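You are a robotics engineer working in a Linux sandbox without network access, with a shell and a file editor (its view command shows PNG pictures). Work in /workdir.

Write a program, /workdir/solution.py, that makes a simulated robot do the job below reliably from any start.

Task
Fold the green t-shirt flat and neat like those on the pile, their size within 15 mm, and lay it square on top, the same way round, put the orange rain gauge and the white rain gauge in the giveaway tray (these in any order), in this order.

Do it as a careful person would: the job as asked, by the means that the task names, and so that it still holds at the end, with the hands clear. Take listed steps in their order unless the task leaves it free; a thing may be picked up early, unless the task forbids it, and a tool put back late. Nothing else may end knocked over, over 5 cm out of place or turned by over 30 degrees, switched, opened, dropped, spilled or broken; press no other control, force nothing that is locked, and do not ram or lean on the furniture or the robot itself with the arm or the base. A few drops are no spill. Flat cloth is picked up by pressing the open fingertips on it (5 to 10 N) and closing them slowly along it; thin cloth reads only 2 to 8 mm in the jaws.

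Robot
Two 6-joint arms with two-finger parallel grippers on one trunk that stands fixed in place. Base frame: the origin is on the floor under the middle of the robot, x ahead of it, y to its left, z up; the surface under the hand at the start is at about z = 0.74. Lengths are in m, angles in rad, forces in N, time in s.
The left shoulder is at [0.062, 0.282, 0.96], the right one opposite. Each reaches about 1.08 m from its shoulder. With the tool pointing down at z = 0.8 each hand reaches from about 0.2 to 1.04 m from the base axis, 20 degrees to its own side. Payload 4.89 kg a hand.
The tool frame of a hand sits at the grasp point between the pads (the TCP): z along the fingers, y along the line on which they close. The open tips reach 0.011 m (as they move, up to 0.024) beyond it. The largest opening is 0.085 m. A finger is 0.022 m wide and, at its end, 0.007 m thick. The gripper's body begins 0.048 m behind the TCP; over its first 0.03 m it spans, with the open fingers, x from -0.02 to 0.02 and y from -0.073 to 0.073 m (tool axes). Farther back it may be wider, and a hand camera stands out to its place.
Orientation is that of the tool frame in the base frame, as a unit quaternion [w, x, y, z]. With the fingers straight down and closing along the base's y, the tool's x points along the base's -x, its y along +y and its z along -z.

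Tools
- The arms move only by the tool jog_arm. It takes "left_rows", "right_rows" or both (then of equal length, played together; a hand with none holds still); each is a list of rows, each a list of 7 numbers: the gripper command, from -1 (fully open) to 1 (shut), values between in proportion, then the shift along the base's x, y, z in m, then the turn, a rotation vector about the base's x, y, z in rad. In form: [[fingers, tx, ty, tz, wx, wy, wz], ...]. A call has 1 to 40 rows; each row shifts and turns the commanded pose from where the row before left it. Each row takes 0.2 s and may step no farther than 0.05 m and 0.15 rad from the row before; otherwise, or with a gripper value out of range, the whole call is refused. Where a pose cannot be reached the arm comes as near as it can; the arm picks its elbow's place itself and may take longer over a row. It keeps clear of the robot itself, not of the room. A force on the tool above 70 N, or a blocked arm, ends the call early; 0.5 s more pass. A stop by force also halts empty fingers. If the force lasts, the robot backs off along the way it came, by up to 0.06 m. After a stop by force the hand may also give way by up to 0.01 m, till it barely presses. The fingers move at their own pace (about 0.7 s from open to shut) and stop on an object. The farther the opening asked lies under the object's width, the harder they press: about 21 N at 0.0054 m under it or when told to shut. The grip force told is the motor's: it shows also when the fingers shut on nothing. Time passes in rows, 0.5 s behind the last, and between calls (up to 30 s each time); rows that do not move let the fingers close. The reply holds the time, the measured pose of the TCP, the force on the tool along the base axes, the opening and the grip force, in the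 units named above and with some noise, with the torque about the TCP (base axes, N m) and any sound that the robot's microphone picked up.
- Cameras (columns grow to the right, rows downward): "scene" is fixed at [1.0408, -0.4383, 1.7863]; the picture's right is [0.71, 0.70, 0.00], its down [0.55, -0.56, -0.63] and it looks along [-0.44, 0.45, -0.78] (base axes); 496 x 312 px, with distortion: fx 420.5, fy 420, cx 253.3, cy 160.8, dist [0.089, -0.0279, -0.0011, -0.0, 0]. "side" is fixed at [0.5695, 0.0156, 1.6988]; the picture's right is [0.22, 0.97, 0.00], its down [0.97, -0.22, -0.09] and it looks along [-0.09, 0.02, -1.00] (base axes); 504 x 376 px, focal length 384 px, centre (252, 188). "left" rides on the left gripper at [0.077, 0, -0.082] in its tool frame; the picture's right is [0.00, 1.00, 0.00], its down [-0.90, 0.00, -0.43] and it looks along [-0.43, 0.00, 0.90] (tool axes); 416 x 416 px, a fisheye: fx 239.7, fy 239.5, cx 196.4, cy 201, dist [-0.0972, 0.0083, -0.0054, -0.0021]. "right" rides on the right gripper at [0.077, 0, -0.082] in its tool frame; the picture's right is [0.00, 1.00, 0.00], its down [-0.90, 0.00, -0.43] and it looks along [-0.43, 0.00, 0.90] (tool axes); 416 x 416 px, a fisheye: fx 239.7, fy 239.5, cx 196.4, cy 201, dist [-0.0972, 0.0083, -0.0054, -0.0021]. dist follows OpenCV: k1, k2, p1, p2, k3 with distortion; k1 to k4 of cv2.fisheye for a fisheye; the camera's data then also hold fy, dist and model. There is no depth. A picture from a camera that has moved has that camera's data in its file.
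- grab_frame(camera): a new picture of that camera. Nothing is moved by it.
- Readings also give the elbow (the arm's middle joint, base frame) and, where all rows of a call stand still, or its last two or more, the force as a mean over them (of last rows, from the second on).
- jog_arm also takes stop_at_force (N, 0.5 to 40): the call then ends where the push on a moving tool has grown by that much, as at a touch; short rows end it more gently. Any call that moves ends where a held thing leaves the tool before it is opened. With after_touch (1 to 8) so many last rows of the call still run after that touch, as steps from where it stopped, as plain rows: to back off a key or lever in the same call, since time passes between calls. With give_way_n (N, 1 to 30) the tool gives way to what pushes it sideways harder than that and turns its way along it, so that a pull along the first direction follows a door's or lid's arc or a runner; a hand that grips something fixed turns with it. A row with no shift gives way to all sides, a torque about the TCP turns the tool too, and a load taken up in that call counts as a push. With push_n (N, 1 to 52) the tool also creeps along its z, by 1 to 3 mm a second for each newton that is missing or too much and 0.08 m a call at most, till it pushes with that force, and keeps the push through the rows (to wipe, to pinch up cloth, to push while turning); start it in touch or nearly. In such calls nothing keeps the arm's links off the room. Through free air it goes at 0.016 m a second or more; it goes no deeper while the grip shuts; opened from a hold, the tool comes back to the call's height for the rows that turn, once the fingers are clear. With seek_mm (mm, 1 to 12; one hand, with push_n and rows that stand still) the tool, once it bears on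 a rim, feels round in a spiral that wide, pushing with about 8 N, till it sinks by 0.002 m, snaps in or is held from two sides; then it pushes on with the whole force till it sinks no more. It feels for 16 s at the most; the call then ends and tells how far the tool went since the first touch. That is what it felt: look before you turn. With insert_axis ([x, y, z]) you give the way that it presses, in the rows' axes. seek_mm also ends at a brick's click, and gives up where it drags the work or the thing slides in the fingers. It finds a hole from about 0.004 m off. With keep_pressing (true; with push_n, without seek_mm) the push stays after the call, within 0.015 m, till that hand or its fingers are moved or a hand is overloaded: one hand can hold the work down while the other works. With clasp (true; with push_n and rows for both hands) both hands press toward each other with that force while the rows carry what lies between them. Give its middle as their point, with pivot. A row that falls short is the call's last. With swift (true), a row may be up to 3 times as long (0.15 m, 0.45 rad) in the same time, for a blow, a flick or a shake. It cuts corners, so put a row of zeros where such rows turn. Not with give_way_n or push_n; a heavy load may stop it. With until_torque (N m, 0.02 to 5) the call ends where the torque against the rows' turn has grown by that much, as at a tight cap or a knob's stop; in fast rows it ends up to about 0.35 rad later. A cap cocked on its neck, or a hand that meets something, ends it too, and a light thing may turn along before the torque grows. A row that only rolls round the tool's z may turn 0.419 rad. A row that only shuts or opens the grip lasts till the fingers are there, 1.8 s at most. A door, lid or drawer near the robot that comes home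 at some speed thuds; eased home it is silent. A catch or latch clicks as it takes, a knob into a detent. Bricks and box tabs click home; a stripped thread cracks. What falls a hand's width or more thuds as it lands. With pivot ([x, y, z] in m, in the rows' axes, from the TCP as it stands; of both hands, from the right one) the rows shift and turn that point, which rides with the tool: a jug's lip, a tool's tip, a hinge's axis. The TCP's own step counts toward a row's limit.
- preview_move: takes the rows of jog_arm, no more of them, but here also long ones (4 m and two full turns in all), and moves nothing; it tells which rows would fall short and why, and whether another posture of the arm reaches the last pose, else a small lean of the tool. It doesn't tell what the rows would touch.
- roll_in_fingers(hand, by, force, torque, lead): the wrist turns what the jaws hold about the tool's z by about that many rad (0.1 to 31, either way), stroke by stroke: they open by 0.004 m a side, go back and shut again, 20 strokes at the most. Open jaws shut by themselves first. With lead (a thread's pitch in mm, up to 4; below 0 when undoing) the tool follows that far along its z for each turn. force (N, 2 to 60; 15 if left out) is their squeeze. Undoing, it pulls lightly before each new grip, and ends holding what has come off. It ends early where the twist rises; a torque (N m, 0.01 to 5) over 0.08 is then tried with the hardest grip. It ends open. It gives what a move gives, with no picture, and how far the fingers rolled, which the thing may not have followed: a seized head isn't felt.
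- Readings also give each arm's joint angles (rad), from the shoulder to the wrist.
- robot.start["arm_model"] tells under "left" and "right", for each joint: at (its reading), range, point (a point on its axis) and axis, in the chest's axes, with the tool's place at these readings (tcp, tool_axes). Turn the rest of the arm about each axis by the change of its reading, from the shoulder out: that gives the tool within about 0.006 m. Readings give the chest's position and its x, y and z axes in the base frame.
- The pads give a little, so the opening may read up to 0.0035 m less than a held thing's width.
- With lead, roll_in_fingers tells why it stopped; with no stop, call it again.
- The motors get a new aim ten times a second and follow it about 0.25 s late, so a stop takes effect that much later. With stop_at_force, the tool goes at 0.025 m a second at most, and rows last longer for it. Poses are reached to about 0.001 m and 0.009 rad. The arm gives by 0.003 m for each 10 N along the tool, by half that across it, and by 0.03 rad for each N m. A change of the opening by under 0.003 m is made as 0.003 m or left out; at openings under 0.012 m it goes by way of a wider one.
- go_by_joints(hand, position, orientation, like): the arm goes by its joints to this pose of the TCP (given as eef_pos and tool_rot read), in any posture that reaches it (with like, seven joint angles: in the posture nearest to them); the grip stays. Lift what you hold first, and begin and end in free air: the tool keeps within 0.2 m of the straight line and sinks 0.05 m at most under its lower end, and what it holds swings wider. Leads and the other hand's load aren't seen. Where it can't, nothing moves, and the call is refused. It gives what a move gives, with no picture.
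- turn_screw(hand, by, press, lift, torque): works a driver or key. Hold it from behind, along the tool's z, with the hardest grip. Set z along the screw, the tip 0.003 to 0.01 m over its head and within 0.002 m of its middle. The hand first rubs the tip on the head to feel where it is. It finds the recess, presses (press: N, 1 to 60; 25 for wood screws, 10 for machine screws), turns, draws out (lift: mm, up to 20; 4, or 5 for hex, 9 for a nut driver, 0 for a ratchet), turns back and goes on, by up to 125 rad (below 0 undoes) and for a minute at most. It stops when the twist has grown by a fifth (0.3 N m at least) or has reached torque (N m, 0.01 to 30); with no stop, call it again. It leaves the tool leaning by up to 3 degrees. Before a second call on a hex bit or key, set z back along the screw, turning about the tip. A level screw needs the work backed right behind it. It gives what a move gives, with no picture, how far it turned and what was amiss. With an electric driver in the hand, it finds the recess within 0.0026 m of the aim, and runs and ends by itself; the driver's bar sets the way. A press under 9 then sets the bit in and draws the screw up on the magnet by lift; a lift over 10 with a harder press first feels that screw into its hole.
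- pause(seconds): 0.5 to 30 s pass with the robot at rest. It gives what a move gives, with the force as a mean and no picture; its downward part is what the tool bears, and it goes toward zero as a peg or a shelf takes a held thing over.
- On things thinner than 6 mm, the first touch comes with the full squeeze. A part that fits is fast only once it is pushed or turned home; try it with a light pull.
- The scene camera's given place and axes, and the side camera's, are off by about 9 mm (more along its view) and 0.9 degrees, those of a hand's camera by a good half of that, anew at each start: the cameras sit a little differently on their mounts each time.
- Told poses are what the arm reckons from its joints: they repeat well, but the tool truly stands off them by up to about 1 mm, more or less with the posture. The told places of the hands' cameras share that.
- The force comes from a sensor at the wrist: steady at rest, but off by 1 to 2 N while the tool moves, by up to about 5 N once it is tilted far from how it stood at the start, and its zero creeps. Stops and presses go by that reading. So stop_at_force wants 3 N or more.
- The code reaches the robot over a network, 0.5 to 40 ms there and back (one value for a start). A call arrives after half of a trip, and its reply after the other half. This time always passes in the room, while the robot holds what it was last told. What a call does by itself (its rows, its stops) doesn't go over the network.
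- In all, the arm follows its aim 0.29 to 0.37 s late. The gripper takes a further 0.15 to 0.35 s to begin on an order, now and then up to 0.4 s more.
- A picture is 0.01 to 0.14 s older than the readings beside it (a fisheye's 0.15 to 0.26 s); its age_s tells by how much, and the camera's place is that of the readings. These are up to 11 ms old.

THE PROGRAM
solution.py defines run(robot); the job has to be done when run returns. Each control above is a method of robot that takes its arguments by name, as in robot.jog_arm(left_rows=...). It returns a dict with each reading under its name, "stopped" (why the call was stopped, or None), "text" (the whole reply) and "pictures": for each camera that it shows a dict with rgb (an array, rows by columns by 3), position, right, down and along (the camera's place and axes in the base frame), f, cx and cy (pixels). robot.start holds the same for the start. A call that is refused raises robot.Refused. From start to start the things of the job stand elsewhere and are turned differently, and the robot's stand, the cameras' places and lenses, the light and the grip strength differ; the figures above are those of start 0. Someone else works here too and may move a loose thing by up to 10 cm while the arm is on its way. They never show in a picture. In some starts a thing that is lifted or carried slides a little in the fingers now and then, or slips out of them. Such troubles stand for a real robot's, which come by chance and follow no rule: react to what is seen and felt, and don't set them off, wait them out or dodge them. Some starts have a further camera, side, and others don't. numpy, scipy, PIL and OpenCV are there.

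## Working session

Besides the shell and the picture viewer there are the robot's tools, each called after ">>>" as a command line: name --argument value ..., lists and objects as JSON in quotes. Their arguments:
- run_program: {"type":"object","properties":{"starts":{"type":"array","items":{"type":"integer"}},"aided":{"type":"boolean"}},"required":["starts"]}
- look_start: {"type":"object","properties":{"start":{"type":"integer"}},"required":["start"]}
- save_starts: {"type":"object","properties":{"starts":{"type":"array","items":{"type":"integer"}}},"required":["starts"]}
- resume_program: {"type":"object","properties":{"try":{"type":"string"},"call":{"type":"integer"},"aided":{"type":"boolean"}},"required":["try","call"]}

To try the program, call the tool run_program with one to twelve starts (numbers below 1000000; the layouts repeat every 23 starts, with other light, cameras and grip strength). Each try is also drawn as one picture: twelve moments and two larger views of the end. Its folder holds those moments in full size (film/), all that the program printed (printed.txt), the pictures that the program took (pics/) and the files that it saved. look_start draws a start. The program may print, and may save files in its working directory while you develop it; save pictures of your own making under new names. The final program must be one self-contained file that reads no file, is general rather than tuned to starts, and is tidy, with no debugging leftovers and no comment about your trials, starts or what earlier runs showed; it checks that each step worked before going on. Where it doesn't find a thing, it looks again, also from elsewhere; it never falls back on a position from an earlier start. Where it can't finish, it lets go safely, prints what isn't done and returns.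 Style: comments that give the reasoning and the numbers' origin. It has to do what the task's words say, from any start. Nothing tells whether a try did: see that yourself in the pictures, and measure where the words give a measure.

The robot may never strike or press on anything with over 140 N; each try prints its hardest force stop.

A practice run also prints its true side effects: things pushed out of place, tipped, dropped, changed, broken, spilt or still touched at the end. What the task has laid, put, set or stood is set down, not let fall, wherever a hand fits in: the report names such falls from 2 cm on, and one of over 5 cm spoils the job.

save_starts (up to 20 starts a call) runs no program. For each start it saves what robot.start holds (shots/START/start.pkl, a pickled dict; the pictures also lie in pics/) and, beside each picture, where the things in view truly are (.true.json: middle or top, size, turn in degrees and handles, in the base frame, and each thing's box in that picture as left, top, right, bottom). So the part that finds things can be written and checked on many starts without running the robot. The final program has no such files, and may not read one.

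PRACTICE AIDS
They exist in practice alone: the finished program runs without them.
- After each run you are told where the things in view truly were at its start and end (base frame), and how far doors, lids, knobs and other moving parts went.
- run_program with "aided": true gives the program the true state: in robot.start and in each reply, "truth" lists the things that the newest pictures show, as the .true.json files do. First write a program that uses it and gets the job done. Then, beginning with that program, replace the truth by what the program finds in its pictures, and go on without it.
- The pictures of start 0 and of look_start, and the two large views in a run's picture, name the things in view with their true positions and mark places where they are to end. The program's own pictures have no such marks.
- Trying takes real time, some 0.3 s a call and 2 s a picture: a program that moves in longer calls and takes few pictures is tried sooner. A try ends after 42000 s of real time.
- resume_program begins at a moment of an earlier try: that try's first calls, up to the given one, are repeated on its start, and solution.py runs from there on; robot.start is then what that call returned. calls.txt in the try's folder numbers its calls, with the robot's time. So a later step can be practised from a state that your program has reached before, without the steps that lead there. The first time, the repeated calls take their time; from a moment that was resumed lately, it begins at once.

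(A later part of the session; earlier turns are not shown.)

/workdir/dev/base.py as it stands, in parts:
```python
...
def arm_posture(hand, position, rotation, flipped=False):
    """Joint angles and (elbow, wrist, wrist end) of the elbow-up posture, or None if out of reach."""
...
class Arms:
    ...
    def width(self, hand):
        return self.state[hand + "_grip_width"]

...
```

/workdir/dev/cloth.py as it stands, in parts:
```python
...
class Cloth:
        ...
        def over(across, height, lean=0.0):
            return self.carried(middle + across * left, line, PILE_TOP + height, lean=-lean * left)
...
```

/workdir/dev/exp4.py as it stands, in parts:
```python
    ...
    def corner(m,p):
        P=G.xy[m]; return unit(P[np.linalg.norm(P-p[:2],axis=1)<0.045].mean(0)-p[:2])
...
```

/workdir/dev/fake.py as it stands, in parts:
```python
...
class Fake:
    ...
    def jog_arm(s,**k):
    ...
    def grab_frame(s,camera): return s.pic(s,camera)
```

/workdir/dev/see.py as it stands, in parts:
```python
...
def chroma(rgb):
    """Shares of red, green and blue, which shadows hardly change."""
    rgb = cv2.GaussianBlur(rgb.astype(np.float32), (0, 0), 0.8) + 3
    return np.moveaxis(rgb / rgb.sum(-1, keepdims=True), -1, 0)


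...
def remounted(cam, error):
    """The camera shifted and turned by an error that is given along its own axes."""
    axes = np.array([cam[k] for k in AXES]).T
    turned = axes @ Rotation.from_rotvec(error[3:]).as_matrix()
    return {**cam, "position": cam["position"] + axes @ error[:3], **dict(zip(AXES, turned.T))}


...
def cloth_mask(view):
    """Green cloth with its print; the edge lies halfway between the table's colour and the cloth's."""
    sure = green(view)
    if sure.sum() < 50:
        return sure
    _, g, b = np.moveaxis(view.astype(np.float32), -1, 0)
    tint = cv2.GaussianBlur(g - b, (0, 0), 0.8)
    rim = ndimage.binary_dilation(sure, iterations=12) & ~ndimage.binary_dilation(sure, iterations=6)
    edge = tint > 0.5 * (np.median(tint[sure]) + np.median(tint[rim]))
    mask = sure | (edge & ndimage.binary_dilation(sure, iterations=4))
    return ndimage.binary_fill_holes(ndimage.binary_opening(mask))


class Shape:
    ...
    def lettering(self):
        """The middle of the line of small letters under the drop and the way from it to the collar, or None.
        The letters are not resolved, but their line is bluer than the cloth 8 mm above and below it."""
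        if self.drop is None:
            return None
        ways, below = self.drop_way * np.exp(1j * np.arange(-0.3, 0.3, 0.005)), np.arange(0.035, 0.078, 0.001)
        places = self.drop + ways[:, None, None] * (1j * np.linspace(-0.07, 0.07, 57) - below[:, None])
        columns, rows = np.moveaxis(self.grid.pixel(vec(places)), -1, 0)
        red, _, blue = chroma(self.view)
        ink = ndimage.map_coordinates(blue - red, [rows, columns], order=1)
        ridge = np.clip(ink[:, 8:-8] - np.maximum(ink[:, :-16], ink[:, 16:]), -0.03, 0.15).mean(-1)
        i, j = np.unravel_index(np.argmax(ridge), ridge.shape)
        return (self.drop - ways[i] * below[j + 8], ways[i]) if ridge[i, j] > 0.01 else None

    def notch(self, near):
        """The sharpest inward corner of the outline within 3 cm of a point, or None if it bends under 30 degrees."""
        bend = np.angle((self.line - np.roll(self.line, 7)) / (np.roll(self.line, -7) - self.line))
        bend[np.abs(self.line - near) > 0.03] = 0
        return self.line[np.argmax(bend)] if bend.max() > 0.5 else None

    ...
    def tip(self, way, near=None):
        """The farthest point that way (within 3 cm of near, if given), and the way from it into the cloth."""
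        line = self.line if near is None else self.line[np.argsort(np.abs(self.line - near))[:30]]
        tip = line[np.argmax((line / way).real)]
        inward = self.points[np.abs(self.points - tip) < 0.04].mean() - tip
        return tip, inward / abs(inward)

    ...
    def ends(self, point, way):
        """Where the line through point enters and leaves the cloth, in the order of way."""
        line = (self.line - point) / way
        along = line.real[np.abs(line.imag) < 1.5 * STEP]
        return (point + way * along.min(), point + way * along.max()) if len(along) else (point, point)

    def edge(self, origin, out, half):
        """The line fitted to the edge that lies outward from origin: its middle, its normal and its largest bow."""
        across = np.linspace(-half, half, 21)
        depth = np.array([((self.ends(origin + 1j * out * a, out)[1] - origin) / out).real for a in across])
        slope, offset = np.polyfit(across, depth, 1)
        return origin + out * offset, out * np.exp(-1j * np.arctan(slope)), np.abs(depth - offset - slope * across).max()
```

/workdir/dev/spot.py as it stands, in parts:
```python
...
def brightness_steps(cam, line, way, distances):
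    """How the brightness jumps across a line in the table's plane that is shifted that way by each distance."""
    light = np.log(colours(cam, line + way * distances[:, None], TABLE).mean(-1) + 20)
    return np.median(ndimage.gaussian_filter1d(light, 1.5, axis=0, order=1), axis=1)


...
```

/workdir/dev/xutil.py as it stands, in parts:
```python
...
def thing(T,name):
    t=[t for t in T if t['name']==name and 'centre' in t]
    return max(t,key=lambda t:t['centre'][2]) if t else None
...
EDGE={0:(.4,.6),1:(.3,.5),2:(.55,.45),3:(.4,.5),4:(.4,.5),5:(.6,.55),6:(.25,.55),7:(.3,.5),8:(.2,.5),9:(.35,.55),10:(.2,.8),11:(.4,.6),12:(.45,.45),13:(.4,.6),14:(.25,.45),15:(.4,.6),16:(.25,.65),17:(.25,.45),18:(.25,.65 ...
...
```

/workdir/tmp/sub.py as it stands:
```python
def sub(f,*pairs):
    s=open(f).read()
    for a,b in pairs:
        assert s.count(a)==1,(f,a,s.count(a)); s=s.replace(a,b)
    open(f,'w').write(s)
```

View /workdir/tmp/m.png

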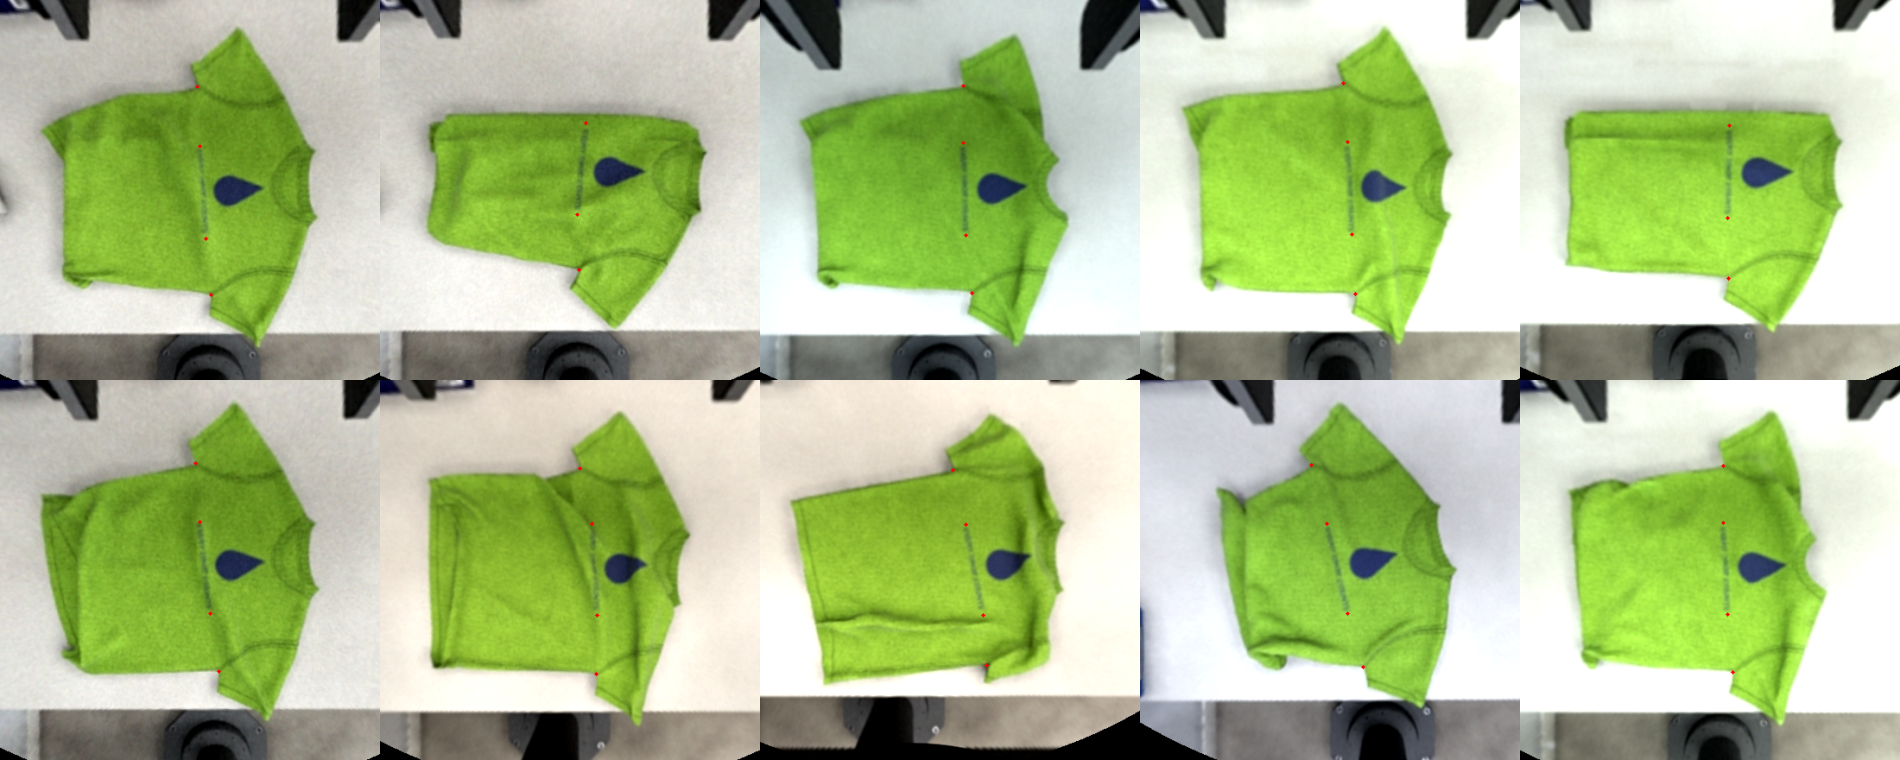

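```bash
cd /workdir && mkdir -p src old && cp dev/*.py old/ && cat > src/a_kinematics.py <<'E'
"""Fold the green t-shirt, lay it on the pile, then stand both rain gauges in the giveaway tray.

Spreading and folding the shirt takes two hands and most of the table that both can reach. So the gauges and
the tray are first set aside, and the pile is slid into the hands' common reach; tray and pile go back to
their places afterwards. Everything is found with the hand cameras. Places on the table are complex numbers
x + iy in the base frame, and ways (directions) are complex numbers of size 1.
"""
import re

import cv2
import numpy as np
from scipy import ndimage
from scipy.optimize import least_squares
from scipy.spatial import cKDTree
from scipy.spatial.transform import Rotation

HANDS = ("left", "right")
SIDE = {"left": 1.0, "right": -1.0}
UP = np.array([0.0, 0.0, 1.0])
TABLE = 0.74


class Setback(Exception):
    """A step did not work out; the caller lets go, looks again and goes on from what it sees."""


def cx(xy):
    return xy[..., 0] + 1j * xy[..., 1]


def vec(z):
    return np.stack([np.real(z), np.imag(z)], -1)


def xyz(point, z):
    return np.stack(np.broadcast_arrays(np.real(point), np.imag(point), z), -1).astype(float)


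def direction(z):
    return z / (abs(z) + 1e-12)


def turned(angle):
    return np.exp(1j * angle)


def wrap(angle):
    return (angle + np.pi) % (2 * np.pi) - np.pi


# ---------------------------------------------------------------------------------------------------------
# Tool poses, reach and clearance

# The arms' geometry and joint ranges, as in robot.start["arm_model"].
BASE = {h: np.array([0.06, 0.42 * SIDE[h], 0.96]) for h in HANDS}
UPPER_ARM, FOREARM, WRIST_OFFSET, WRIST_LINK, TOOL_LENGTH = 0.425, 0.392, 0.134, 0.1, 0.242
JOINT_LOW = np.array([-2.967, -1.658, 0.035, -1.152, -2.967, -3.054])
JOINT_HIGH = np.array([2.967, 1.955, 2.862, 4.765, 2.967, 3.054])
FINGERS_DOWN = Rotation.from_quat([0, 1, 0, 0])
MAX_OPENING = 0.085
TIPS, OPEN_TIPS = 0.023, 0.011  # how far the nearly shut and the open fingers end beyond the TCP
CLEARANCE = 0.028  # between the arms; the robot's own guard halts them at about 0.01


def pose(point, z, yaw=0.0, lean=0j):
    """A tool pose as six numbers: place, yaw (not wrapped; at 0 the fingers close along y), and the lean,
    which is the way toward which the fingers point times their angle from straight down."""
    return np.array([point.real, point.imag, z, yaw, lean.real, lean.imag], float)


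def rotation_of(p):
    return Rotation.from_rotvec([p[5], -p[4], 0]) * Rotation.from_euler("z", p[3]) * FINGERS_DOWN


def shifted(p, by=0j, dz=0.0):
    return p + pose(by, dz)


def advanced(p, distance):
    """The pose moved along its fingers."""
    step = rotation_of(p).apply(distance * UP)
    return shifted(p, cx(step), step[2])


def outward(hand, point):
    """Heading of the arm's plane when its tool is over a point."""
    ray = point - cx(BASE[hand])
    return np.angle(ray) + SIDE[hand] * np.arcsin(WRIST_OFFSET / max(abs(ray), 0.2))


def posture(hand, p):
    """Joint angles and the places of elbow, wrist and wrist end with the elbow up, or None if out of reach."""
    side, axes = SIDE[hand], rotation_of(p).as_matrix()
    end = p[:3] - TOOL_LENGTH * axes[:, 2] - BASE[hand]
    if abs(cx(end)) < WRIST_OFFSET + 0.02:
        return None
    pan = np.angle(cx(end)) + side * np.arcsin(WRIST_OFFSET / abs(cx(end)))
    out, across = np.array([[np.cos(pan), np.sin(pan), 0], [-np.sin(pan), np.cos(pan), 0]])
    link = (axes[:, 2] @ out) * UP - axes[2, 2] * out
    link /= np.linalg.norm(link) + 1e-12
    wrist = end - WRIST_LINK * link
    r, z = wrist @ out, wrist[2]
    cosine = (r * r + z * z - UPPER_ARM ** 2 - FOREARM ** 2) / (2 * UPPER_ARM * FOREARM)
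    if abs(cosine) > 1:
        return None
    bend = np.arccos(cosine)
    lift = np.arctan2(r, z) - np.arctan2(FOREARM * np.sin(bend), UPPER_ARM + FOREARM * cosine)
    pitch = (lift + bend + np.arctan2(link[2], link @ out) + 1.35) % (2 * np.pi) - 1.35
    swing = wrap(np.pi / 2 + side * np.arcsin(np.clip(axes[:, 2] @ across, -1, 1)))
    roll = side * np.arctan2(-axes[:, 1] @ link, -axes[:, 0] @ link)
    elbow = UPPER_ARM * (np.sin(lift) * out + np.cos(lift) * UP)
    return np.array([-side * pan, lift, bend, pitch, swing, roll]), BASE[hand] + np.array([elbow, r * out + z * UP, end])


def reachable(hand, p, bend=0.3):
    """In reach with the elbow still bent, off the joints' stops and without the wrist rolling over."""
    found = posture(hand, p)
    if found is None:
        return False
    joints = found[0]
    return bool(joints[2] > bend and np.all(joints > JOINT_LOW + 0.06) and np.all(joints < JOINT_HIGH - 0.06)
                and abs(p[3] - outward(hand, cx(p))) < 3.2)


def leaned(hand, point, z, yaw=0.0, lean=0j, beyond=0.0):
    """The pose that the arm reaches with the least further lean (outward, or inward near its base), or None.
    The place is that of the point which lies `beyond` the TCP."""
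    way = turned(outward(hand, point)) * np.sign(abs(point - cx(BASE[hand])) - 0.5)
    for more in np.arange(0, 1.3, 0.05):
        p = advanced(pose(point, z, yaw, lean + more * way), -beyond)
        if reachable(hand, p):
            return p
    return None


def limbs(hand, p):
    """Middles and radii of balls that cover the fingers, the hand, its camera, the wrist and the forearm."""
    joints, (elbow, wrist, end) = posture(hand, p)
    knee = wrist - SIDE[hand] * WRIST_OFFSET * xyz(1j * turned(-SIDE[hand] * joints[0]), 0)
    tip, root, left, right, neck, camera = p[:3] + rotation_of(p).apply(
        [[0, 0, 0], [0, 0, -0.04], [0, -0.035, -0.07], [0, 0.035, -0.07], [0, 0, -0.11], [0.077, 0, -0.1]])
    parts = [(tip, root, 3, 0.034), (left, right, 3, 0.03), (neck, end, 7, 0.042), (camera, camera, 1, 0.025),
             (end, knee, 5, 0.05), (knee, wrist, 5, 0.05), (wrist, elbow, 12, 0.05)]
    return np.vstack([np.c_[np.linspace(a, b, count), np.full(count, radius)] for a, b, count, radius in parts])


def gap(first, second):
    return np.min(np.linalg.norm(first[:, None, :3] - second[:, :3], axis=-1) - first[:, None, 3] - second[:, 3])


def least_gap(path, checks=8):
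    """The least distance between the arms on straight moves along a path of pose pairs."""
    least = 1.0
    for a, b in zip(path, path[1:]):
        for k in np.arange(1, checks + 1) / checks:
            between = {h: a[h] + k * (b[h] - a[h]) for h in HANDS}
            if all(posture(h, p) for h, p in between.items()):
                least = min(least, gap(*[limbs(h, between[h]) for h in HANDS]))
    return least


def in_reach(*steps):
    return all(p is not None for step in steps for p in step.values())


def pinch_options(hand, point, closing, surface, turn, shift):
    """Costs and poses for pinching cloth. The tool leans only about the line on which the fingers close,
    so both tips bear on the cloth; where that is not enough, that line swivels."""
    options = []
    for swivel in (0, 0.4, -0.4, 0.8, -0.8, 1.2, -1.2, 1.57):
        for half_turns in (-1, 0, 1):
            yaw = wrap(np.angle(closing) - np.pi / 2 + swivel) + half_turns * np.pi
            twist = max(abs(yaw - outward(hand, point)), abs(yaw + turn - outward(hand, point + shift)))
            for lean in (0, 0.17, -0.17, 0.34, -0.34, 0.5, -0.5, 0.65, -0.65) if twist < 2.8 else ():
                # A leaning tip, 0.022 wide, meets the cloth with its corner.
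                tips = pose(point, surface - 0.0005 + 0.008 * abs(np.sin(lean)), yaw, lean * turned(yaw))
                options.append((abs(swivel) + 0.8 * abs(lean) + 0.1 * twist, advanced(tips, 0.001 - TIPS)))
    return sorted(options, key=lambda option: option[0])


def plan_pinch(targets, surface=TABLE, turn=0.0, shift=0j, standing=None):
    """The cheapest poses for one or two hands that are in reach and clear of each other, or None.
    targets holds (point, closing way) by hand; the wrists keep room for the turn and shift to come;
    standing is the pose of a hand that stays."""
    options = {h: pinch_options(h, *targets[h], surface, turn, shift) if h in targets else [(0, standing)]
               for h in HANDS}
    known = {}

    def balls(hand, k):
        if (hand, k) not in known:
            p = options[hand][k][1]
            fits = reachable(hand, p) and reachable(hand, shifted(p, dz=0.08), 0.15) if hand in targets else posture(hand, p)
            known[hand, k] = limbs(hand, p) if fits else None
        return known[hand, k]

    costs = np.add.outer(*[[option[0] for option in options[h]] for h in HANDS])
    for i, j in zip(*np.unravel_index(np.argsort(costs, axis=None, kind="stable"), costs.shape)):
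        left, right = balls("left", i), balls("right", j)
        if left is not None and right is not None and gap(left, right) > CLEARANCE:
            return {h: options[h][k][1] for h, k in zip(HANDS, (i, j)) if h in targets}
    return None


def turn_between(first, last):
    """The turn from one line between the hands to another, the way round that does not cross the arms."""
    return np.angle(last / 1j) - np.angle(first / 1j)


class Hold:
    """Cloth pinched by both hands: the middle between the fingertips and the line from the right to the left."""

    def __init__(self, poses):
        self.poses = poses
        left, right = (cx(advanced(poses[h], TIPS)) for h in HANDS)
        self.middle, self.line = (left + right) / 2, left - right

    def at(self, middle, line, z, tilt=0.0, lean=0j):
        """Poses with the fingertips at the ends of line, the left ones lower by tilt. The tools turn along with
        the cloth, and the right wrist leans away from the left one if they come too near."""
        turn = turn_between(self.line, line)
        for apart in (0, 0.1, 0.2, 0.3):
            poses = {h: leaned(h, middle + SIDE[h] * line / 2, z - SIDE[h] * tilt / 2, p[3] + turn,
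                               cx(p[4:]) * turned(turn) + lean + (h == "right") * apart * direction(line), TIPS)
                     for h, p in self.poses.items()}
            if not in_reach(poses) or gap(*[limbs(h, poses[h]) for h in HANDS]) > CLEARANCE:
                break
        return poses

    def swung(self, first, last, tilt=0.0):
        """Steps from one (middle, line, height) to another along which the hands keep their distance."""
        (a, line, low), (b, end, high) = first, last
        turn = turn_between(line, end)
        shares = np.linspace(0, 1, 2 + int(abs(turn) / 0.35 + abs(b - a) / 0.3))[1:]
        return [self.at(a + k * (b - a), line * abs(end / line) ** k * turned(k * turn), low + k * (high - low), k * tilt)
                for k in shares]
E
cat > src/b_pictures.py <<'E'
# ---------------------------------------------------------------------------------------------------------
# Pictures

AXES = ("right", "down", "along")


def project(cam, points):
    """Pixels of points in a hand camera (cv2.fisheye's model); the lens shows about 1 rad round its axis."""
    x, y, z = ((points - cam["position"]) @ cam[axis] for axis in AXES)
    r, k = np.hypot(x, y) + 1e-12, cam["dist"]
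    t = np.arctan2(r, z)
    scale = t * np.polyval([k[3], k[2], k[1], k[0], 1], t * t) / r
    pixels = np.stack([cam["cx"] + cam["f"] * x * scale, cam["cy"] + cam["fy"] * y * scale], -1)
    return np.where(t[..., None] < 1.0, pixels, -9)


def colours(cam, points, z):
    """The picture's colours at a table of points at one height; black where they are out of view."""
    pixels = project(cam, xyz(points, z)).astype(np.float32)
    return cv2.remap(cam["rgb"], pixels[..., 0], pixels[..., 1], cv2.INTER_LINEAR).astype(np.float32)


def remounted(cam, error):
    """The camera shifted and turned by an error that is given along its own axes."""
    axes = np.array([cam[k] for k in AXES]).T
    true_axes = axes @ Rotation.from_rotvec(error[3:]).as_matrix()
    return {**cam, "position": cam["position"] + axes @ error[:3], **dict(zip(AXES, true_axes.T))}


def fit_mount(sightings, guess):
    """A hand camera's mount error, a mark's place and the misfit in pixels, from the mark's pixels in many poses.
    The weights are 0.3 px of noise and the mount's stated tolerance of 5 mm and half a degree."""
    def misfit(x):
        pixels = [project(remounted(cam, x[:6]), x[6:]) - pixel for cam, pixel in sightings]
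        return np.concatenate([np.ravel(pixels) / 0.3, x[:3] / 0.005, x[3:6] / 0.009])
    fit = least_squares(misfit, np.r_[np.zeros(6), guess], loss="soft_l1", f_scale=2, x_scale=0.01)
    return fit.x[:6], fit.x[6:], 0.3 * np.sqrt(np.mean(fit.fun[:-6] ** 2))


class Grid:
    """A level raster between two corners, drawn as the robot sees it: ahead is up, left is left."""

    def __init__(self, low, high, step):
        self.corner, self.step = high, step
        rows, columns = np.indices(np.round(vec(high - low) / step).astype(int))
        self.points = self.place(rows, columns)

    def place(self, rows, columns):
        return self.corner - self.step * (rows + 1j * columns)

    def index(self, points):
        return np.moveaxis(vec(self.corner - points), -1, 0) / self.step


def around(point, radius, step):
    return Grid(point - radius * (1 + 1j), point + radius * (1 + 1j), step)


def inside(points, middle, way, size):
    """Which points lie in a rectangle whose size is its length along way + i * its width."""
    off = (points - middle) / way
    return (np.abs(off.real) < size.real / 2) & (np.abs(off.imag) < size.imag / 2)


def least_box(points, way):
    """Middle, way (of its four, the nearest to the given one) and size of the least rectangle round points."""
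    turn = turned(np.radians(cv2.minAreaRect((vec(points) * 1e3).astype(np.float32))[2]))
    turn *= 1j ** np.round(np.angle(way / turn) / (np.pi / 2))
    points = points / turn
    low, high = complex(points.real.min(), points.imag.min()), complex(points.real.max(), points.imag.max())
    return turn * (low + high) / 2, turn, high - low


def chroma(view):
    """Shares of red, green and blue, which shadows hardly change."""
    view = cv2.GaussianBlur(view, (0, 0), 0.8) + 3
    return np.moveaxis(view / view.sum(-1, keepdims=True), -1, 0)


def blobs(mask, least):
    """The connected parts of a mask that have at least so many cells, largest first."""
    labels, _ = ndimage.label(mask)
    sizes = np.bincount(labels.ravel())[1:]
    return [labels == k + 1 for k in np.argsort(-sizes) if sizes[k] >= least]


def brightness_steps(cam, line, way, distances):
    """How the brightness jumps across a line in the table's plane that is shifted that way by each distance."""
    light = np.log(colours(cam, line + way * distances[:, None], TABLE).mean(-1) + 20)
    return np.median(ndimage.gaussian_filter1d(light, 1.5, axis=0, order=1), axis=1)


# The gauges are tubes, 0.04 wide at the mouth, on dark feet 0.048 wide.
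GAUGES = ("orange", "white")
GAUGE_HEIGHT, FOOT_TOP = 0.095, 0.004
TRAY_SIZE, TRAY_RIM, TRAY_FLOOR = 0.16 + 0.13j, TABLE + 0.04, TABLE + 0.004


def gauge_scores(cam, colour, places, floor):
    """How much each place looks like that gauge standing upright, as the least of three log contrasts. The white
    tube has the table's colour, but both show the front of a dark foot, a lighter tube and a dark mouth."""
    places = places[:, None]
    arc = direction(cx(cam["position"]) - places) * turned(np.linspace(-1.3, 1.3, 9))
    foot = colours(cam, places + 0.0205 * arc, floor + FOOT_TOP).max(-1) + 10
    ground = colours(cam, places + 0.03 * arc, floor).max(-1) + 10
    wall = colours(cam, places + 0.018 * arc[:, 3:6], floor + 0.06) + 10
    mouth = colours(cam, places + 0.011 * turned(np.arange(6) * np.pi / 3), floor + GAUGE_HEIGHT) + 10
    ring = np.sort(np.log(ground / foot), 1)[:, :6].mean(1)
    tube = np.log(wall.max(-1).min(1) / foot.mean(1)) + 0.1
    hollow = np.log(ground.mean(1) / mouth.min(-1).mean(1)) + 0.2
    red, green_, blue = np.log(wall.mean(1)).T
    orange = red - blue > 0.35
    return np.min([ring, tube, hollow], 0) * (orange if colour == "orange" else ~orange & (np.abs(red - green_) < 0.2))


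def find_gauge(cam, colour, places, floor=TABLE):
    """The gauge's place, to a millimetre, from among places a few millimetres apart; None if it does not show.
    A gauge scores 0.6 and more; lettering and the fingers stay under 0.5."""
    for _ in range(2):
        places = places.ravel()
        scores = gauge_scores(cam, colour, places, floor)
        place = places[(scores >= scores.max() - 0.1) & (np.abs(places - places[np.argmax(scores)]) < 0.008)].mean()
        places = around(place, 0.008, 0.001).points
    return place if scores.max() > 0.52 else None


def find_tray(cam, grid, tolerance):
    """Middle and long way of the blue rectangle that is nearest to the tray's rim in size, or None."""
    view = colours(cam, grid.points, TRAY_RIM)
    red, green_, blue = chroma(view / np.median(view[view.sum(-1) > 0], axis=0) * 150)
    best = None
    for mask in blobs((blue > 0.43) & (green_ > red + 0.035), 0.008 / grid.step ** 2):
        for way in (1, 1j):
            middle, way, size = least_box(grid.points[mask], way)
            if abs(size - TRAY_SIZE) < tolerance:
                best, tolerance = (middle, way), abs(size - TRAY_SIZE)
    return best


def green(view):
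    red, green_, blue = np.moveaxis(view, -1, 0)
    return (green_ > 1.5 * blue + 4) & (green_ > 1.05 * red)


def drops(grid, view):
    """Middle and way to the collar of each dark drop that is printed on green cloth; its point shows the way."""
    cloth, blue, found = green(view), chroma(view)[2], []
    if cloth.any():
        ink = ndimage.binary_fill_holes(cloth) & (blue > 0.5 * (np.median(blue[cloth]) + 0.45))
        for mask in blobs(ink, 0.0012 / grid.step ** 2):
            middle = grid.points[mask].mean()
            points = grid.points[mask] - middle
            axis = direction(np.sqrt(np.sum(points ** 2)))
            found.append((middle, axis * np.sign(np.sum((points / axis).real ** 3))))
    return found


def find_drop(cam, near, z):
    grid = around(near, 0.13, 0.001)
    return min(drops(grid, colours(cam, grid.points, z)), key=lambda drop: abs(drop[0] - near), default=None)


def cloth_mask(view):
    """Green cloth with its print; the edge lies halfway between the table's colour and the cloth's."""
    sure = green(view)
    if sure.sum() < 50:
        return sure
    tint = cv2.GaussianBlur(view[..., 1] - view[..., 2], (0, 0), 0.8)
    rim = ndimage.binary_dilation(sure, iterations=12) & ~ndimage.binary_dilation(sure, iterations=6)
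    edge = tint > 0.5 * (np.median(tint[sure]) + np.median(tint[rim]))
    mask = sure | (edge & ndimage.binary_dilation(sure, iterations=4))
    return ndimage.binary_fill_holes(ndimage.binary_opening(mask))


def resampled(points, step):
    """A closed polygon as points at equal steps."""
    points = np.append(points, points[0])
    run = np.r_[0, np.cumsum(np.abs(np.diff(points)))]
    return np.interp(np.arange(0, run[-1] - step / 2, step), run, points)


# The flat shirt, measured from above: real toward the collar, imaginary to its left, 0 between the collar's points.
HALF_OUTLINE = np.array([-0.019, -0.014 + 0.03j, 0.058j, -0.05 + 0.149j, -0.135 + 0.265j, -0.213 + 0.195j,
                         -0.197 + 0.167j, -0.478 + 0.168j])
SLEEVE_TIP, HEM_CORNER = HALF_OUTLINE[[4, 7]]
LETTERING, HALF_CHEST = -0.197, 0.178  # the line of letters runs from armpit to armpit
STEP = 0.002
PATTERN = resampled(np.r_[HALF_OUTLINE, HALF_OUTLINE[:0:-1].conj()], STEP)
# Stretches of that outline by distance from the neck: collar with one sleeve, and hem with 0.1 of each seam.
SLEEVE_PIECE, HEM_PIECE = (-0.075, 0.37), (0.63, len(PATTERN) * STEP - 0.63)


def mirrored(point, side):
    return point.real + 1j * side * point.imag


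class Shape:
    """Cloth as seen from above: its points, its outline and its print."""

    def __init__(self, grid, view, mask):
        self.grid, self.view, self.points = grid, view, grid.points[mask]
        self.middle, self.area = self.points.mean(), len(self.points) * grid.step ** 2
        contour = max(cv2.findContours(mask.astype(np.uint8), cv2.RETR_EXTERNAL, cv2.CHAIN_APPROX_NONE)[0], key=len)
        columns, rows = ndimage.gaussian_filter1d(contour[:, 0].astype(float), 1.5, axis=0, mode="wrap").T
        self.line = resampled(grid.place(rows, columns), STEP)
        self.drop = next((middle for middle, _ in drops(grid, view) if np.abs(self.points - middle).min() < 0.005), None)
        inked = ndimage.binary_erosion(mask, iterations=3) & (view[..., 2] > 0.8 * view[..., 1])
        self.shows_print = inked.sum() * grid.step ** 2 > 0.0002

    def lettering(self):
        """The middle of the line of small letters under the drop and the way from it to the collar, or None.
        The letters are not resolved, but their line is bluer than the cloth 8 mm above and below it."""
        if self.drop is None:
            return None
        ways, below = turned(np.arange(-np.pi, np.pi, 0.008)), np.arange(0.035, 0.078, 0.001)
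        places = self.drop + ways[:, None, None] * (1j * np.linspace(-0.07, 0.07, 48) - below[:, None])
        red, _, blue = chroma(self.view)
        ink = ndimage.map_coordinates(blue - red, self.grid.index(places), order=1)
        ridge = np.clip(ink[:, 8:-8] - np.maximum(ink[:, :-16], ink[:, 16:]), -0.03, 0.15)
        # Each third of the line has to show, so that a fold over part of it is noticed.
        thirds = ridge.reshape(len(ways), -1, 3, 16).mean(-1)
        i, j = np.unravel_index(np.argmax(thirds.sum(-1)), thirds.shape[:2])
        return (self.drop - ways[i] * below[j + 8], ways[i]) if thirds[i, j].min() > 0.02 else None

    def notch(self, near):
        """The sharpest inward corner of the outline within 3 cm of a point, or None if it bends under 30 degrees."""
        bend = np.angle((self.line - np.roll(self.line, 7)) / (np.roll(self.line, -7) - self.line))
        bend[np.abs(self.line - near) > 0.03] = 0
        return self.line[np.argmax(bend)] if bend.max() > 0.5 else None

    def match(self, piece, side=1):
        """Misfit, origin and way of the pattern with that piece laid on the stretch of the outline that fits best."""
        first, last = sorted(int(round(side * end / STEP)) for end in piece)
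        part = PATTERN[np.arange(first, last) % len(PATTERN)]
        windows = self.line[(np.arange(len(self.line))[:, None] + np.arange(len(part))) % len(self.line)]
        middles, shape = windows.mean(1), part - part.mean()
        ways = direction((windows - middles[:, None]) @ shape.conj())
        misfits = np.sqrt(np.mean(np.abs(windows - middles[:, None] - ways[:, None] * shape) ** 2, 1))
        k = np.argmin(misfits)
        return misfits[k], middles[k] - ways[k] * part.mean(), ways[k]

    def tip(self, way, near=None):
        """The farthest point that way (within 3 cm of near, if given), and the way from it into the cloth."""
        line = self.line if near is None else self.line[np.argsort(np.abs(self.line - near))[:30]]
        tip = line[np.argmax((line / way).real)]
        return tip, direction(self.points[np.abs(self.points - tip) < 0.04].mean() - tip)

    def sleeve_tip(self, sides=(1, -1)):
        """The misfit of the flattest sleeve, its tip and the way from there into the cloth."""
        misfit, origin, way, side = min((self.match(SLEEVE_PIECE, side) + (side,) for side in sides), key=lambda m: m[0])
        return (misfit, *self.tip(way * mirrored(0.1 + 1j, side), origin + way * mirrored(SLEEVE_TIP, side)))

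    def reach(self, point, way):
        """How far that way from a point the cloth ends."""
        line = (self.line - point) / way
        return line.real[np.abs(line.imag) < 1.5 * STEP].max(initial=0)

    def edge(self, origin, out, half):
        """The line fitted to the edge that lies outward from origin: its middle, its normal and its largest bow."""
        across = np.linspace(-half, half, 21)
        depth = np.array([self.reach(origin + 1j * out * a, out) for a in across])
        slope, offset = np.polyfit(across, depth, 1)
        return origin + out * offset, out * turned(-np.arctan(slope)), np.abs(depth - offset - slope * across).max()
E
cat > tmp/cat.py <<'E'
import glob,sys
def build(upto='z'):
    return '\n\n'.join(open(f).read() for f in sorted(glob.glob('/workdir/src/*.py')) if f.split('/')[-1][0]<=upto)
if __name__=='__main__': open('/workdir/dev/prog.py','w').write(build(*sys.argv[1:]))
E
python tmp/cat.py && cat > tmp/k1.py <<'E'
import sys,pickle,glob; sys.path[:0]=['/workdir/dev','/workdir/tmp']
import prog as P, base as B, numpy as np
rng=np.random.default_rng(0); w=0
for i in range(2000):
    p=np.r_[rng.uniform([0.3,-0.6,0.76],[1,0.6,1.3]),rng.uniform(-3,3),rng.uniform(-0.7,0.7,2)]; h=P.HANDS[i%2]
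    a=P.posture(h,p); b=B.arm_posture(h,p[:3],B.rotation_of(p)); assert (a is None)==(b is None)
    if a: w=max(w,np.abs(a[0]-b[0]).max(),np.abs(a[1]-b[1]).max())
print('ik diff',w)
for f in sorted(glob.glob('runs/017*/c*.pkl')+glob.glob('runs/016*/c*.pkl')):
    D=pickle.load(open(f,'rb')); cam,t=D[:2]
    if not t or len(D)>2: continue
    G=P.around(complex(*t['centre'][:2]),0.33,0.0015); v=P.colours(cam,G.points,0.744); s=P.Shape(G,v,P.blobs(P.cloth_mask(v),10)[0]); L=s.lettering()
    if s.area<0.08: continue
    m,o,u=s.match(P.HEM_PIECE); K=P.cx(np.array(t['own_corners'][:2])); C=np.array([o+u*P.mirrored(P.HEM_CORNER,k) for k in(1,-1)])
    N=L and [s.notch(L[0]+k*0.178j*L[1]) for k in (1,-1)]
    print(f[5:24],'A%.3f'%s.area,int(s.shows_print),'hem %.1f err %.0f'%(m*1e3,1e3*np.abs(K[:,None]-C).min(1).max()),'sleeve %.1f'%(s.sleeve_tip()[0]*1e3),L and ('%.2f'%np.angle(L[1]),[None if n is None else np.round((n-L[0])/L[1],3).item() for n in N]))
E
python tmp/k1.py
```

```text
ik diff 7.815970093361102e-13
016_start0/c03_shak A0.099 1 hem 16.3 err 331 sleeve 3.9 None
016_start0/c04_spre A0.159 1 hem 14.2 err 73 sleeve 4.5 ('-1.50', [(0.003+0.184j), (0.001-0.179j)])
016_start0/c05_fold A0.124 1 hem 12.8 err 474 sleeve 5.7 ('-1.67', [None, (0.013-0.175j)])
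016_start17/c03_sha A0.094 1 hem 17.8 err 400 sleeve 8.5 None
016_start26/c03_sha A0.101 1 hem 17.2 err 354 sleeve 3.6 None
016_start26/c04_spr A0.154 1 hem 11.8 err 54 sleeve 5.8 ('-1.54', [(0.003+0.18j), (0.007-0.18j)])
016_start26/c05_fol A0.099 0 hem 11.7 err 248 sleeve 13.7 None
016_start4/c03_shak A0.092 1 hem 17.3 err 420 sleeve 10.1 None
016_start9/c02_shak A0.082 0 hem 17.2 err 240 sleeve 9.6 None
016_start9/c03_shak A0.097 1 hem 17.8 err 340 sleeve 5.7 None
016_start9/c04_spre A0.161 1 hem 6.6 err 23 sleeve 2.9 ('-1.53', [(-0.004+0.182j), (0.001-0.184j)])
016_start9/c05_fold A0.136 1 hem 14.2 err 492 sleeve 4.0 ('-1.59', [None, (0.003-0.185j)])
016_start9/c06_fold A0.099 1 hem 25.8 err 244 sleeve 13.9 ('-1.59', [None, None])
016_start9/c07_fold A0.083 1 hem 14.7 err 185 sleeve 15.4 ('-1.61', [None, None])
017_start0/c03_shak A0.102 1 hem 16.9 err 395 sleeve 3.5 None
017_start0/c04_fold A0.166 1 hem 11.1 err 61 sleeve 4.3 ('-1.46', [(0.003+0.182j), (0.004-0.181j)])
017_start0/c05_fold A0.096 1 hem 14.2 err 240 sleeve 12.8 ('-1.57', [(0.001+0.176j), (0.001-0.182j)])
017_start17/c03_sha A0.095 1 hem 16.5 err 429 sleeve 9.3 None
017_start17/c04_fol A0.160 1 hem 5.0 err 27 sleeve 3.2 ('-1.52', [(-0.016+0.177j), (-0.007-0.182j)])
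017_start17/c05_fol A0.154 1 hem 4.7 err 24 sleeve 8.4 ('-1.37', [(-0.003+0.177j), (-0.011-0.167j)])
017_start17/c06_fol A0.090 1 hem 11.9 err 240 sleeve 11.6 ('-1.59', [(-0.004+0.177j), (-0.01-0.173j)])
017_start21/c03_sha A0.105 1 hem 17.1 err 225 sleeve 4.1 ('-2.66', [None, (-0.007-0.169j)])
017_start21/c04_fol A0.136 1 hem 16.7 err 78 sleeve 3.9 ('-1.34', [(-0.004+0.186j), (0.005-0.176j)])
017_start21/c05_fol A0.092 1 hem 11.8 err 226 sleeve 9.4 ('-1.63', [(0.002+0.179j), (0.009-0.179j)])
017_start4/c03_shak A0.094 1 hem 17.2 err 412 sleeve 10.6 None
017_start4/c04_fold A0.158 1 hem 3.8 err 10 sleeve 5.6 ('-1.59', [(-0.008+0.173j), (-0.002-0.186j)])
017_start4/c05_fold A0.096 1 hem 12.5 err 16 sleeve 11.4 ('-1.72', [(-0.004+0.182j), None])
017_start4/c07_shak A0.097 0 hem 17.7 err 314 sleeve 4.8 None
017_start4/c08_fold A0.139 0 hem 17.0 err 451 sleeve 5.3 None
017_start7/c04_fold A0.116 0 hem 2.5 err 18 sleeve 14.7 None
017_start7/c06_shak A0.092 0 hem 14.7 err 49 sleeve 6.9 None
017_start7/c07_fold A0.093 0 hem 15.6 err 50 sleeve 6.8 None
017_start7/c10_fold A0.100 0 hem 11.1 err 44 sleeve 10.9 None
017_start9/c03_shak A0.096 1 hem 19.0 err 435 sleeve 5.0 None
017_start9/c04_fold A0.151 1 hem 10.3 err 34 sleeve 6.2 ('-1.52', [(0.005+0.179j), (0.004-0.181j)])
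017_start9/c05_fold A0.093 1 hem 12.1 err 226 sleeve 9.5 ('-1.61', [(0.004+0.178j), (0.002-0.175j)])
```

```bash
cd /workdir && python - <<'E'
import sys; sys.path.insert(0,'tmp')
from sub import sub
sub('src/b_pictures.py',('''        inked = ndimage.binary_erosion(mask, iterations=3) & (view[..., 2] > 0.8 * view[..., 1])
''','''        inked = ndimage.binary_dilation(mask, iterations=10) & (view[..., 2] > 1.3 * view[..., 1] + 5)
'''))
E
cat > src/c_arms.py <<'E'
# ---------------------------------------------------------------------------------------------------------
# Moving the arms

ROW_TIME = 0.2
STILL = {"time": 0.4}  # the arm follows 0.37 s late, and a picture is up to 0.26 s old
PLY = 0.0015  # jaws that read less than this are empty


class Arms:
    def __init__(self, robot):
        self.robot, self.state = robot, robot.start
        self.opening = {h: robot.start[h + "_grip_width"] for h in HANDS}
        self.mount = {h: np.zeros(6) for h in HANDS}
        self.holding, self.left_over = set(), ()

    def pose(self, hand):
        w, x, y, z = self.state[hand + "_tool_rot"]
        rotation = Rotation.from_quat([x, y, z, w])
        fingers = rotation.apply(UP)
        lean = np.arccos(np.clip(-fingers[2], -1, 1)) * direction(cx(fingers))
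        yaw = -(rotation_of(pose(0j, 0, 0, lean)).inv() * rotation).as_rotvec()[2]
        joints, place = self.state[hand + "_joint angles"], np.array(self.state[hand + "_eef_pos"])
        near = SIDE[hand] * (joints[6] - joints[0])
        return pose(cx(place), place[2], near + wrap(yaw - near), lean)

    def width(self, hand):
        return self.state[hand + "_grip_width"]

    def play(self, *steps, speed=0.24, **options):
        """Steps are dicts: a pose under a hand's name, an opening under "left_grip" or "right_grip",
        and a "speed" or a least "time". Returns why the arms stopped early, or None."""
        if not in_reach(*steps):
            raise Setback("a pose is out of reach")
        hands = [h for h in HANDS if any(h in step or h + "_grip" in step for step in steps)]
        now, opening = {h: self.pose(h) for h in hands}, self.opening
        rows, asked = {h: [] for h in hands}, []
        stretch = 3 if options.get("swift") else 1
        for number, step in enumerate(steps):
            goal = {h: step.get(h, now[h]) for h in hands}
            opening = {h: step.get(h + "_grip", opening[h]) for h in HANDS}
            pace = min(step.get("speed", speed) * ROW_TIME, 0.049 * stretch)
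            count = int(np.ceil(max([1, step.get("time", 0) / ROW_TIME - 1e-6]
                                    + [np.linalg.norm((goal[h] - now[h])[:3]) / pace for h in hands]
                                    + [turning(now[h], goal[h]) / (0.14 * stretch) for h in hands])))
            for h in hands:
                between = np.linspace(now[h], goal[h], count + 1)
                rows[h] += [[np.clip(1 - 2 * opening[h] / MAX_OPENING, -1, 1), *(b - a)[:3],
                             *(rotation_of(b) * rotation_of(a).inv()).as_rotvec()] for a, b in zip(between, between[1:])]
            asked += [(number, opening)] * count
            now = goal
        for first in range(0, len(asked), 40):
            self.state = self.robot.jog_arm(**{h + "_rows": np.array(rows[h][first:first + 40]).tolist() for h in hands},
                                            **options)
            row = re.search(r"row (\d+)", self.state["stopped"] or "")
            number, self.opening = asked[min(first + (int(row.group(1)) if row else 40), len(asked)) - 1]
            if self.state["stopped"]:
                self.left_over = steps[number:]
                return self.state["stopped"]
        # An arm that would meet the other one, or cannot reach, halts without a word.
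        if any(np.linalg.norm((self.pose(h) - now[h])[:3]) > 0.025 for h in hands):
            return "an arm fell short"
        return None

    def move(self, *steps, **options):
        """Play steps to their end. Something that only shifts in the jaws can be reported as lost, so the
        opening decides whether it is."""
        for _ in range(4):
            stopped = self.play(*steps, **options)
            if any(self.width(h) < PLY for h in self.holding):
                raise Setback("the load slipped out of the fingers")
            if not stopped:
                return
            if "left the tool" not in stopped:
                break
            steps = self.left_over
        raise Setback(stopped)

    def touches(self, *steps):
        """Play steps slowly; whether they ended at a touch."""
        return self.play(*steps, stop_at_force=3) is not None

    def travel(self, goals, *then, **grips):
        """Hands go to their goals, together or one after the other, whichever keeps them farthest apart."""
        if not in_reach(goals):
            raise Setback("a pose is out of reach")
        now = {h: self.pose(h) for h in HANDS}
        plans = [[goals]] + [[{h: goals[h]}, goals] for h in goals if len(goals) == 2]
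        steps = max(plans, key=lambda plan: min(least_gap([now] + [{**now, **step} for step in plan]), 0.05))
        self.move(*[{**step, **grips, "speed": 0.55} for step in steps], *then, swift=True)

    def raised(self, hand, dz):
        p = self.pose(hand)
        return leaned(hand, cx(p), p[2] + dz, p[3], cx(p[4:]))

    def picture(self, hand):
        cam = dict(self.robot.grab_frame(camera=hand)["pictures"][hand])
        cam.update({key: np.array(cam[key], float) for key in ("position", *AXES)})
        return remounted(cam, self.mount[hand])

    def view(self, hand, point, z, **others):
        """The picture of a hand that hovers over a point with its fingers open."""
        self.travel({hand: leaned(hand, point, z), **others}, STILL, **{hand + "_grip": MAX_OPENING})
        return self.picture(hand)

    def calibrate(self, hand, point, z, find):
        """Learn a camera's mount error by looking at one mark from all round. find(cam, point) gives the mark's
        place at height z, or None. Returns the place, or None if the mark did not hold still or was hidden."""
        out, cams = outward(hand, point), []
        # Yaw and lean relative to the arm, the camera's distance, and where in the picture the mark is to lie.
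        for yaw, lean, distance, right, down in (
                (1.7, 0.7, 0.45, 0, 0), (1.7, 0.3, 0.25, 0, -0.4), (0, 0.35, 0.4, 0.6, -0.2), (0, 0.3 + 0.5j, 0.3, 0, -0.2),
                (0, 0.7, 0.35, 0, -0.75), (0, 0.3 - 0.5j, 0.3, 0, -0.2), (0, 0.35, 0.4, -0.6, -0.2),
                (-1.7, 0.3, 0.25, 0, -0.4), (-1.7, 0.7, 0.45, 0, 0)):
            p = pose(point, z, out + yaw, lean * turned(out))
            ray = np.array([-0.43 - 0.9 * down, right, 0.9 - 0.43 * down])
            p[:3] -= rotation_of(p).apply(np.array([0.077, 0, -0.082]) + distance * ray / np.linalg.norm(ray))
            p[2] = max(p[2], TABLE + 0.17)
            if reachable(hand, p):
                self.travel({hand: p}, STILL)
                cams.append(self.picture(hand))
        error, mark = np.zeros(6), xyz(point, z)
        for _ in range(2):
            seen = [(cam, find(remounted(cam, error), cx(mark))) for cam in cams]
            sightings = [(cam, project(remounted(cam, error), xyz(found, mark[2]))) for cam, found in seen if found]
            if len(sightings) < 5:
                return None
            error, mark, misfit = fit_mount(sightings, mark)
        if misfit > 1.5:
            return None
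        self.mount[hand] = self.mount[hand] + error
        return cx(mark)
E
python - <<'E'
import sys; sys.path.insert(0,'/workdir/tmp')
from sub import sub
sub('/workdir/src/c_arms.py',("[turning(now[h], goal[h]) / (0.14 * stretch) for h in hands]","[np.linalg.norm((goal[h] - now[h])[3:]) / (0.13 * stretch) for h in hands]"))
E
cat > tmp/c1.py <<'E'
import sys,pickle,glob; sys.path[:0]=['/workdir/dev','/workdir/tmp']
from prog import *
import xutil
for f in sorted(glob.glob('runs/013_start*/out.pkl')):
    s=int(f.split('start')[1].split('/')[0]); D=pickle.load(open(f,'rb')); near,left=xutil.EDGE[s]
    o=[]
    for k in('l0','l1','giveawayhi','giveawaylo'):
        cam,T,_=D[k]; t=xutil.thing(D['giveawayhi'][1],'giveaway tray'); r=find_tray(cam,Grid(near-0.05+1j*(left-0.75),near+0.56+1j*left,0.002),0.05)
        o.append('%-11s %4.0f'%((vec(r[0]-complex(*t['centre'][:2]))*1e3).round().astype(int),np.degrees(np.angle(r[1]**2/np.exp(2j*np.radians(t['yaw'])))/2)) if r else '-')
    G=Grid(near-1.1j,near+0.6+0.4j,0.002)
    print(s,near,' | '.join(o),[np.round(drops(G,colours(D[k][0],G.points,0.795)),2).tolist() for k in('r0','r1')])
E
python tmp/cat.py; python tmp/c1.py; python tmp/k1.py | grep -E "start7/c04|start4/c08"
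```

```text
0 0.4 [-9 -5]       -0 | [ 8 -6]       -0 | [-7 -4]       -0 | [-6 -3]       -0 [[[(0.63-0.55j), (0.91+0.41j)]], [[(0.63-0.54j), (0.91+0.41j)]]]
10 0.2 [ 0 -1]       -0 | - | [1 1]         -0 | [2 1]         -0 [[[(0.45-0.33j), (0.93+0.37j)]], []]
12 0.45 [-10  -1]      1 | [-3 -2]        0 | [-5 -1]        1 | [-6 -1]        1 [[[(0.6-0.78j), (1-0j)]], [[(0.6-0.78j), (1-0.03j)]]]
14 0.25 [-1  5]        0 | [27 19]        1 | [2 1]          1 | [2 1]          0 [[[(0.47-0.65j), (0.91+0.4j)]], []]
17 0.25 [-2  7]        0 | - | [-2  4]        0 | [-2  5]        0 [[[(0.55-0.77j), (0.99-0.17j)]], [[(0.54-0.77j), (0.98-0.21j)]]]
19 0.65 [-24   1]     -1 | [-14   5]     -0 | [-13   0]     -0 | [-12  -1]     -0 [[], [[(0.9-0.71j), (0.94+0.35j)]]]
2 0.55 [-14  -2]      1 | [-8 -3]       -1 | [-7 -4]        0 | [-6 -2]        1 [[], [[(0.84-0.68j), (0.9-0.44j)]]]
20 0.6 [-16  -1]      1 | [-2  1]       -0 | [-3  8]       -0 | [-4  8]       -0 [[[(0.9-0.36j), (0.99-0.12j)]], [[(0.9-0.36j), (0.99-0.12j)]]]
22 0.55 [-7  6]       -0 | [-1  5]       -0 | [-1  2]        0 | [0 2]         -0 [[], [[(0.78-0.71j), (0.95-0.3j)]]]
5 0.6 [-10   0]      1 | [2 1]          0 | [ 1 -2]        0 | [-1 -1]        0 [[[(0.91-0.57j), (1-0.03j)]], [[(0.9-0.56j), (1-0.02j)]]]
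7 0.3 [0 7]         -0 | [16  8]       -1 | [1 6]         -0 | [1 6]         -0 [[[(0.57-0.58j), (0.94-0.33j)]], [[(0.57-0.57j), (0.94-0.35j)]]]
8 0.2 [-6 -6]       -1 | [20 -4]       88 | [-5 -4]       -1 | [-6 -3]       -1 [[[(0.43-0.72j), (0.92+0.39j)]], []]
017_start4/c08_fold A0.139 0 hem 17.0 err 451 sleeve 5.3 None
017_start7/c04_fold A0.116 1 hem 2.5 err 18 sleeve 14.7 None
```

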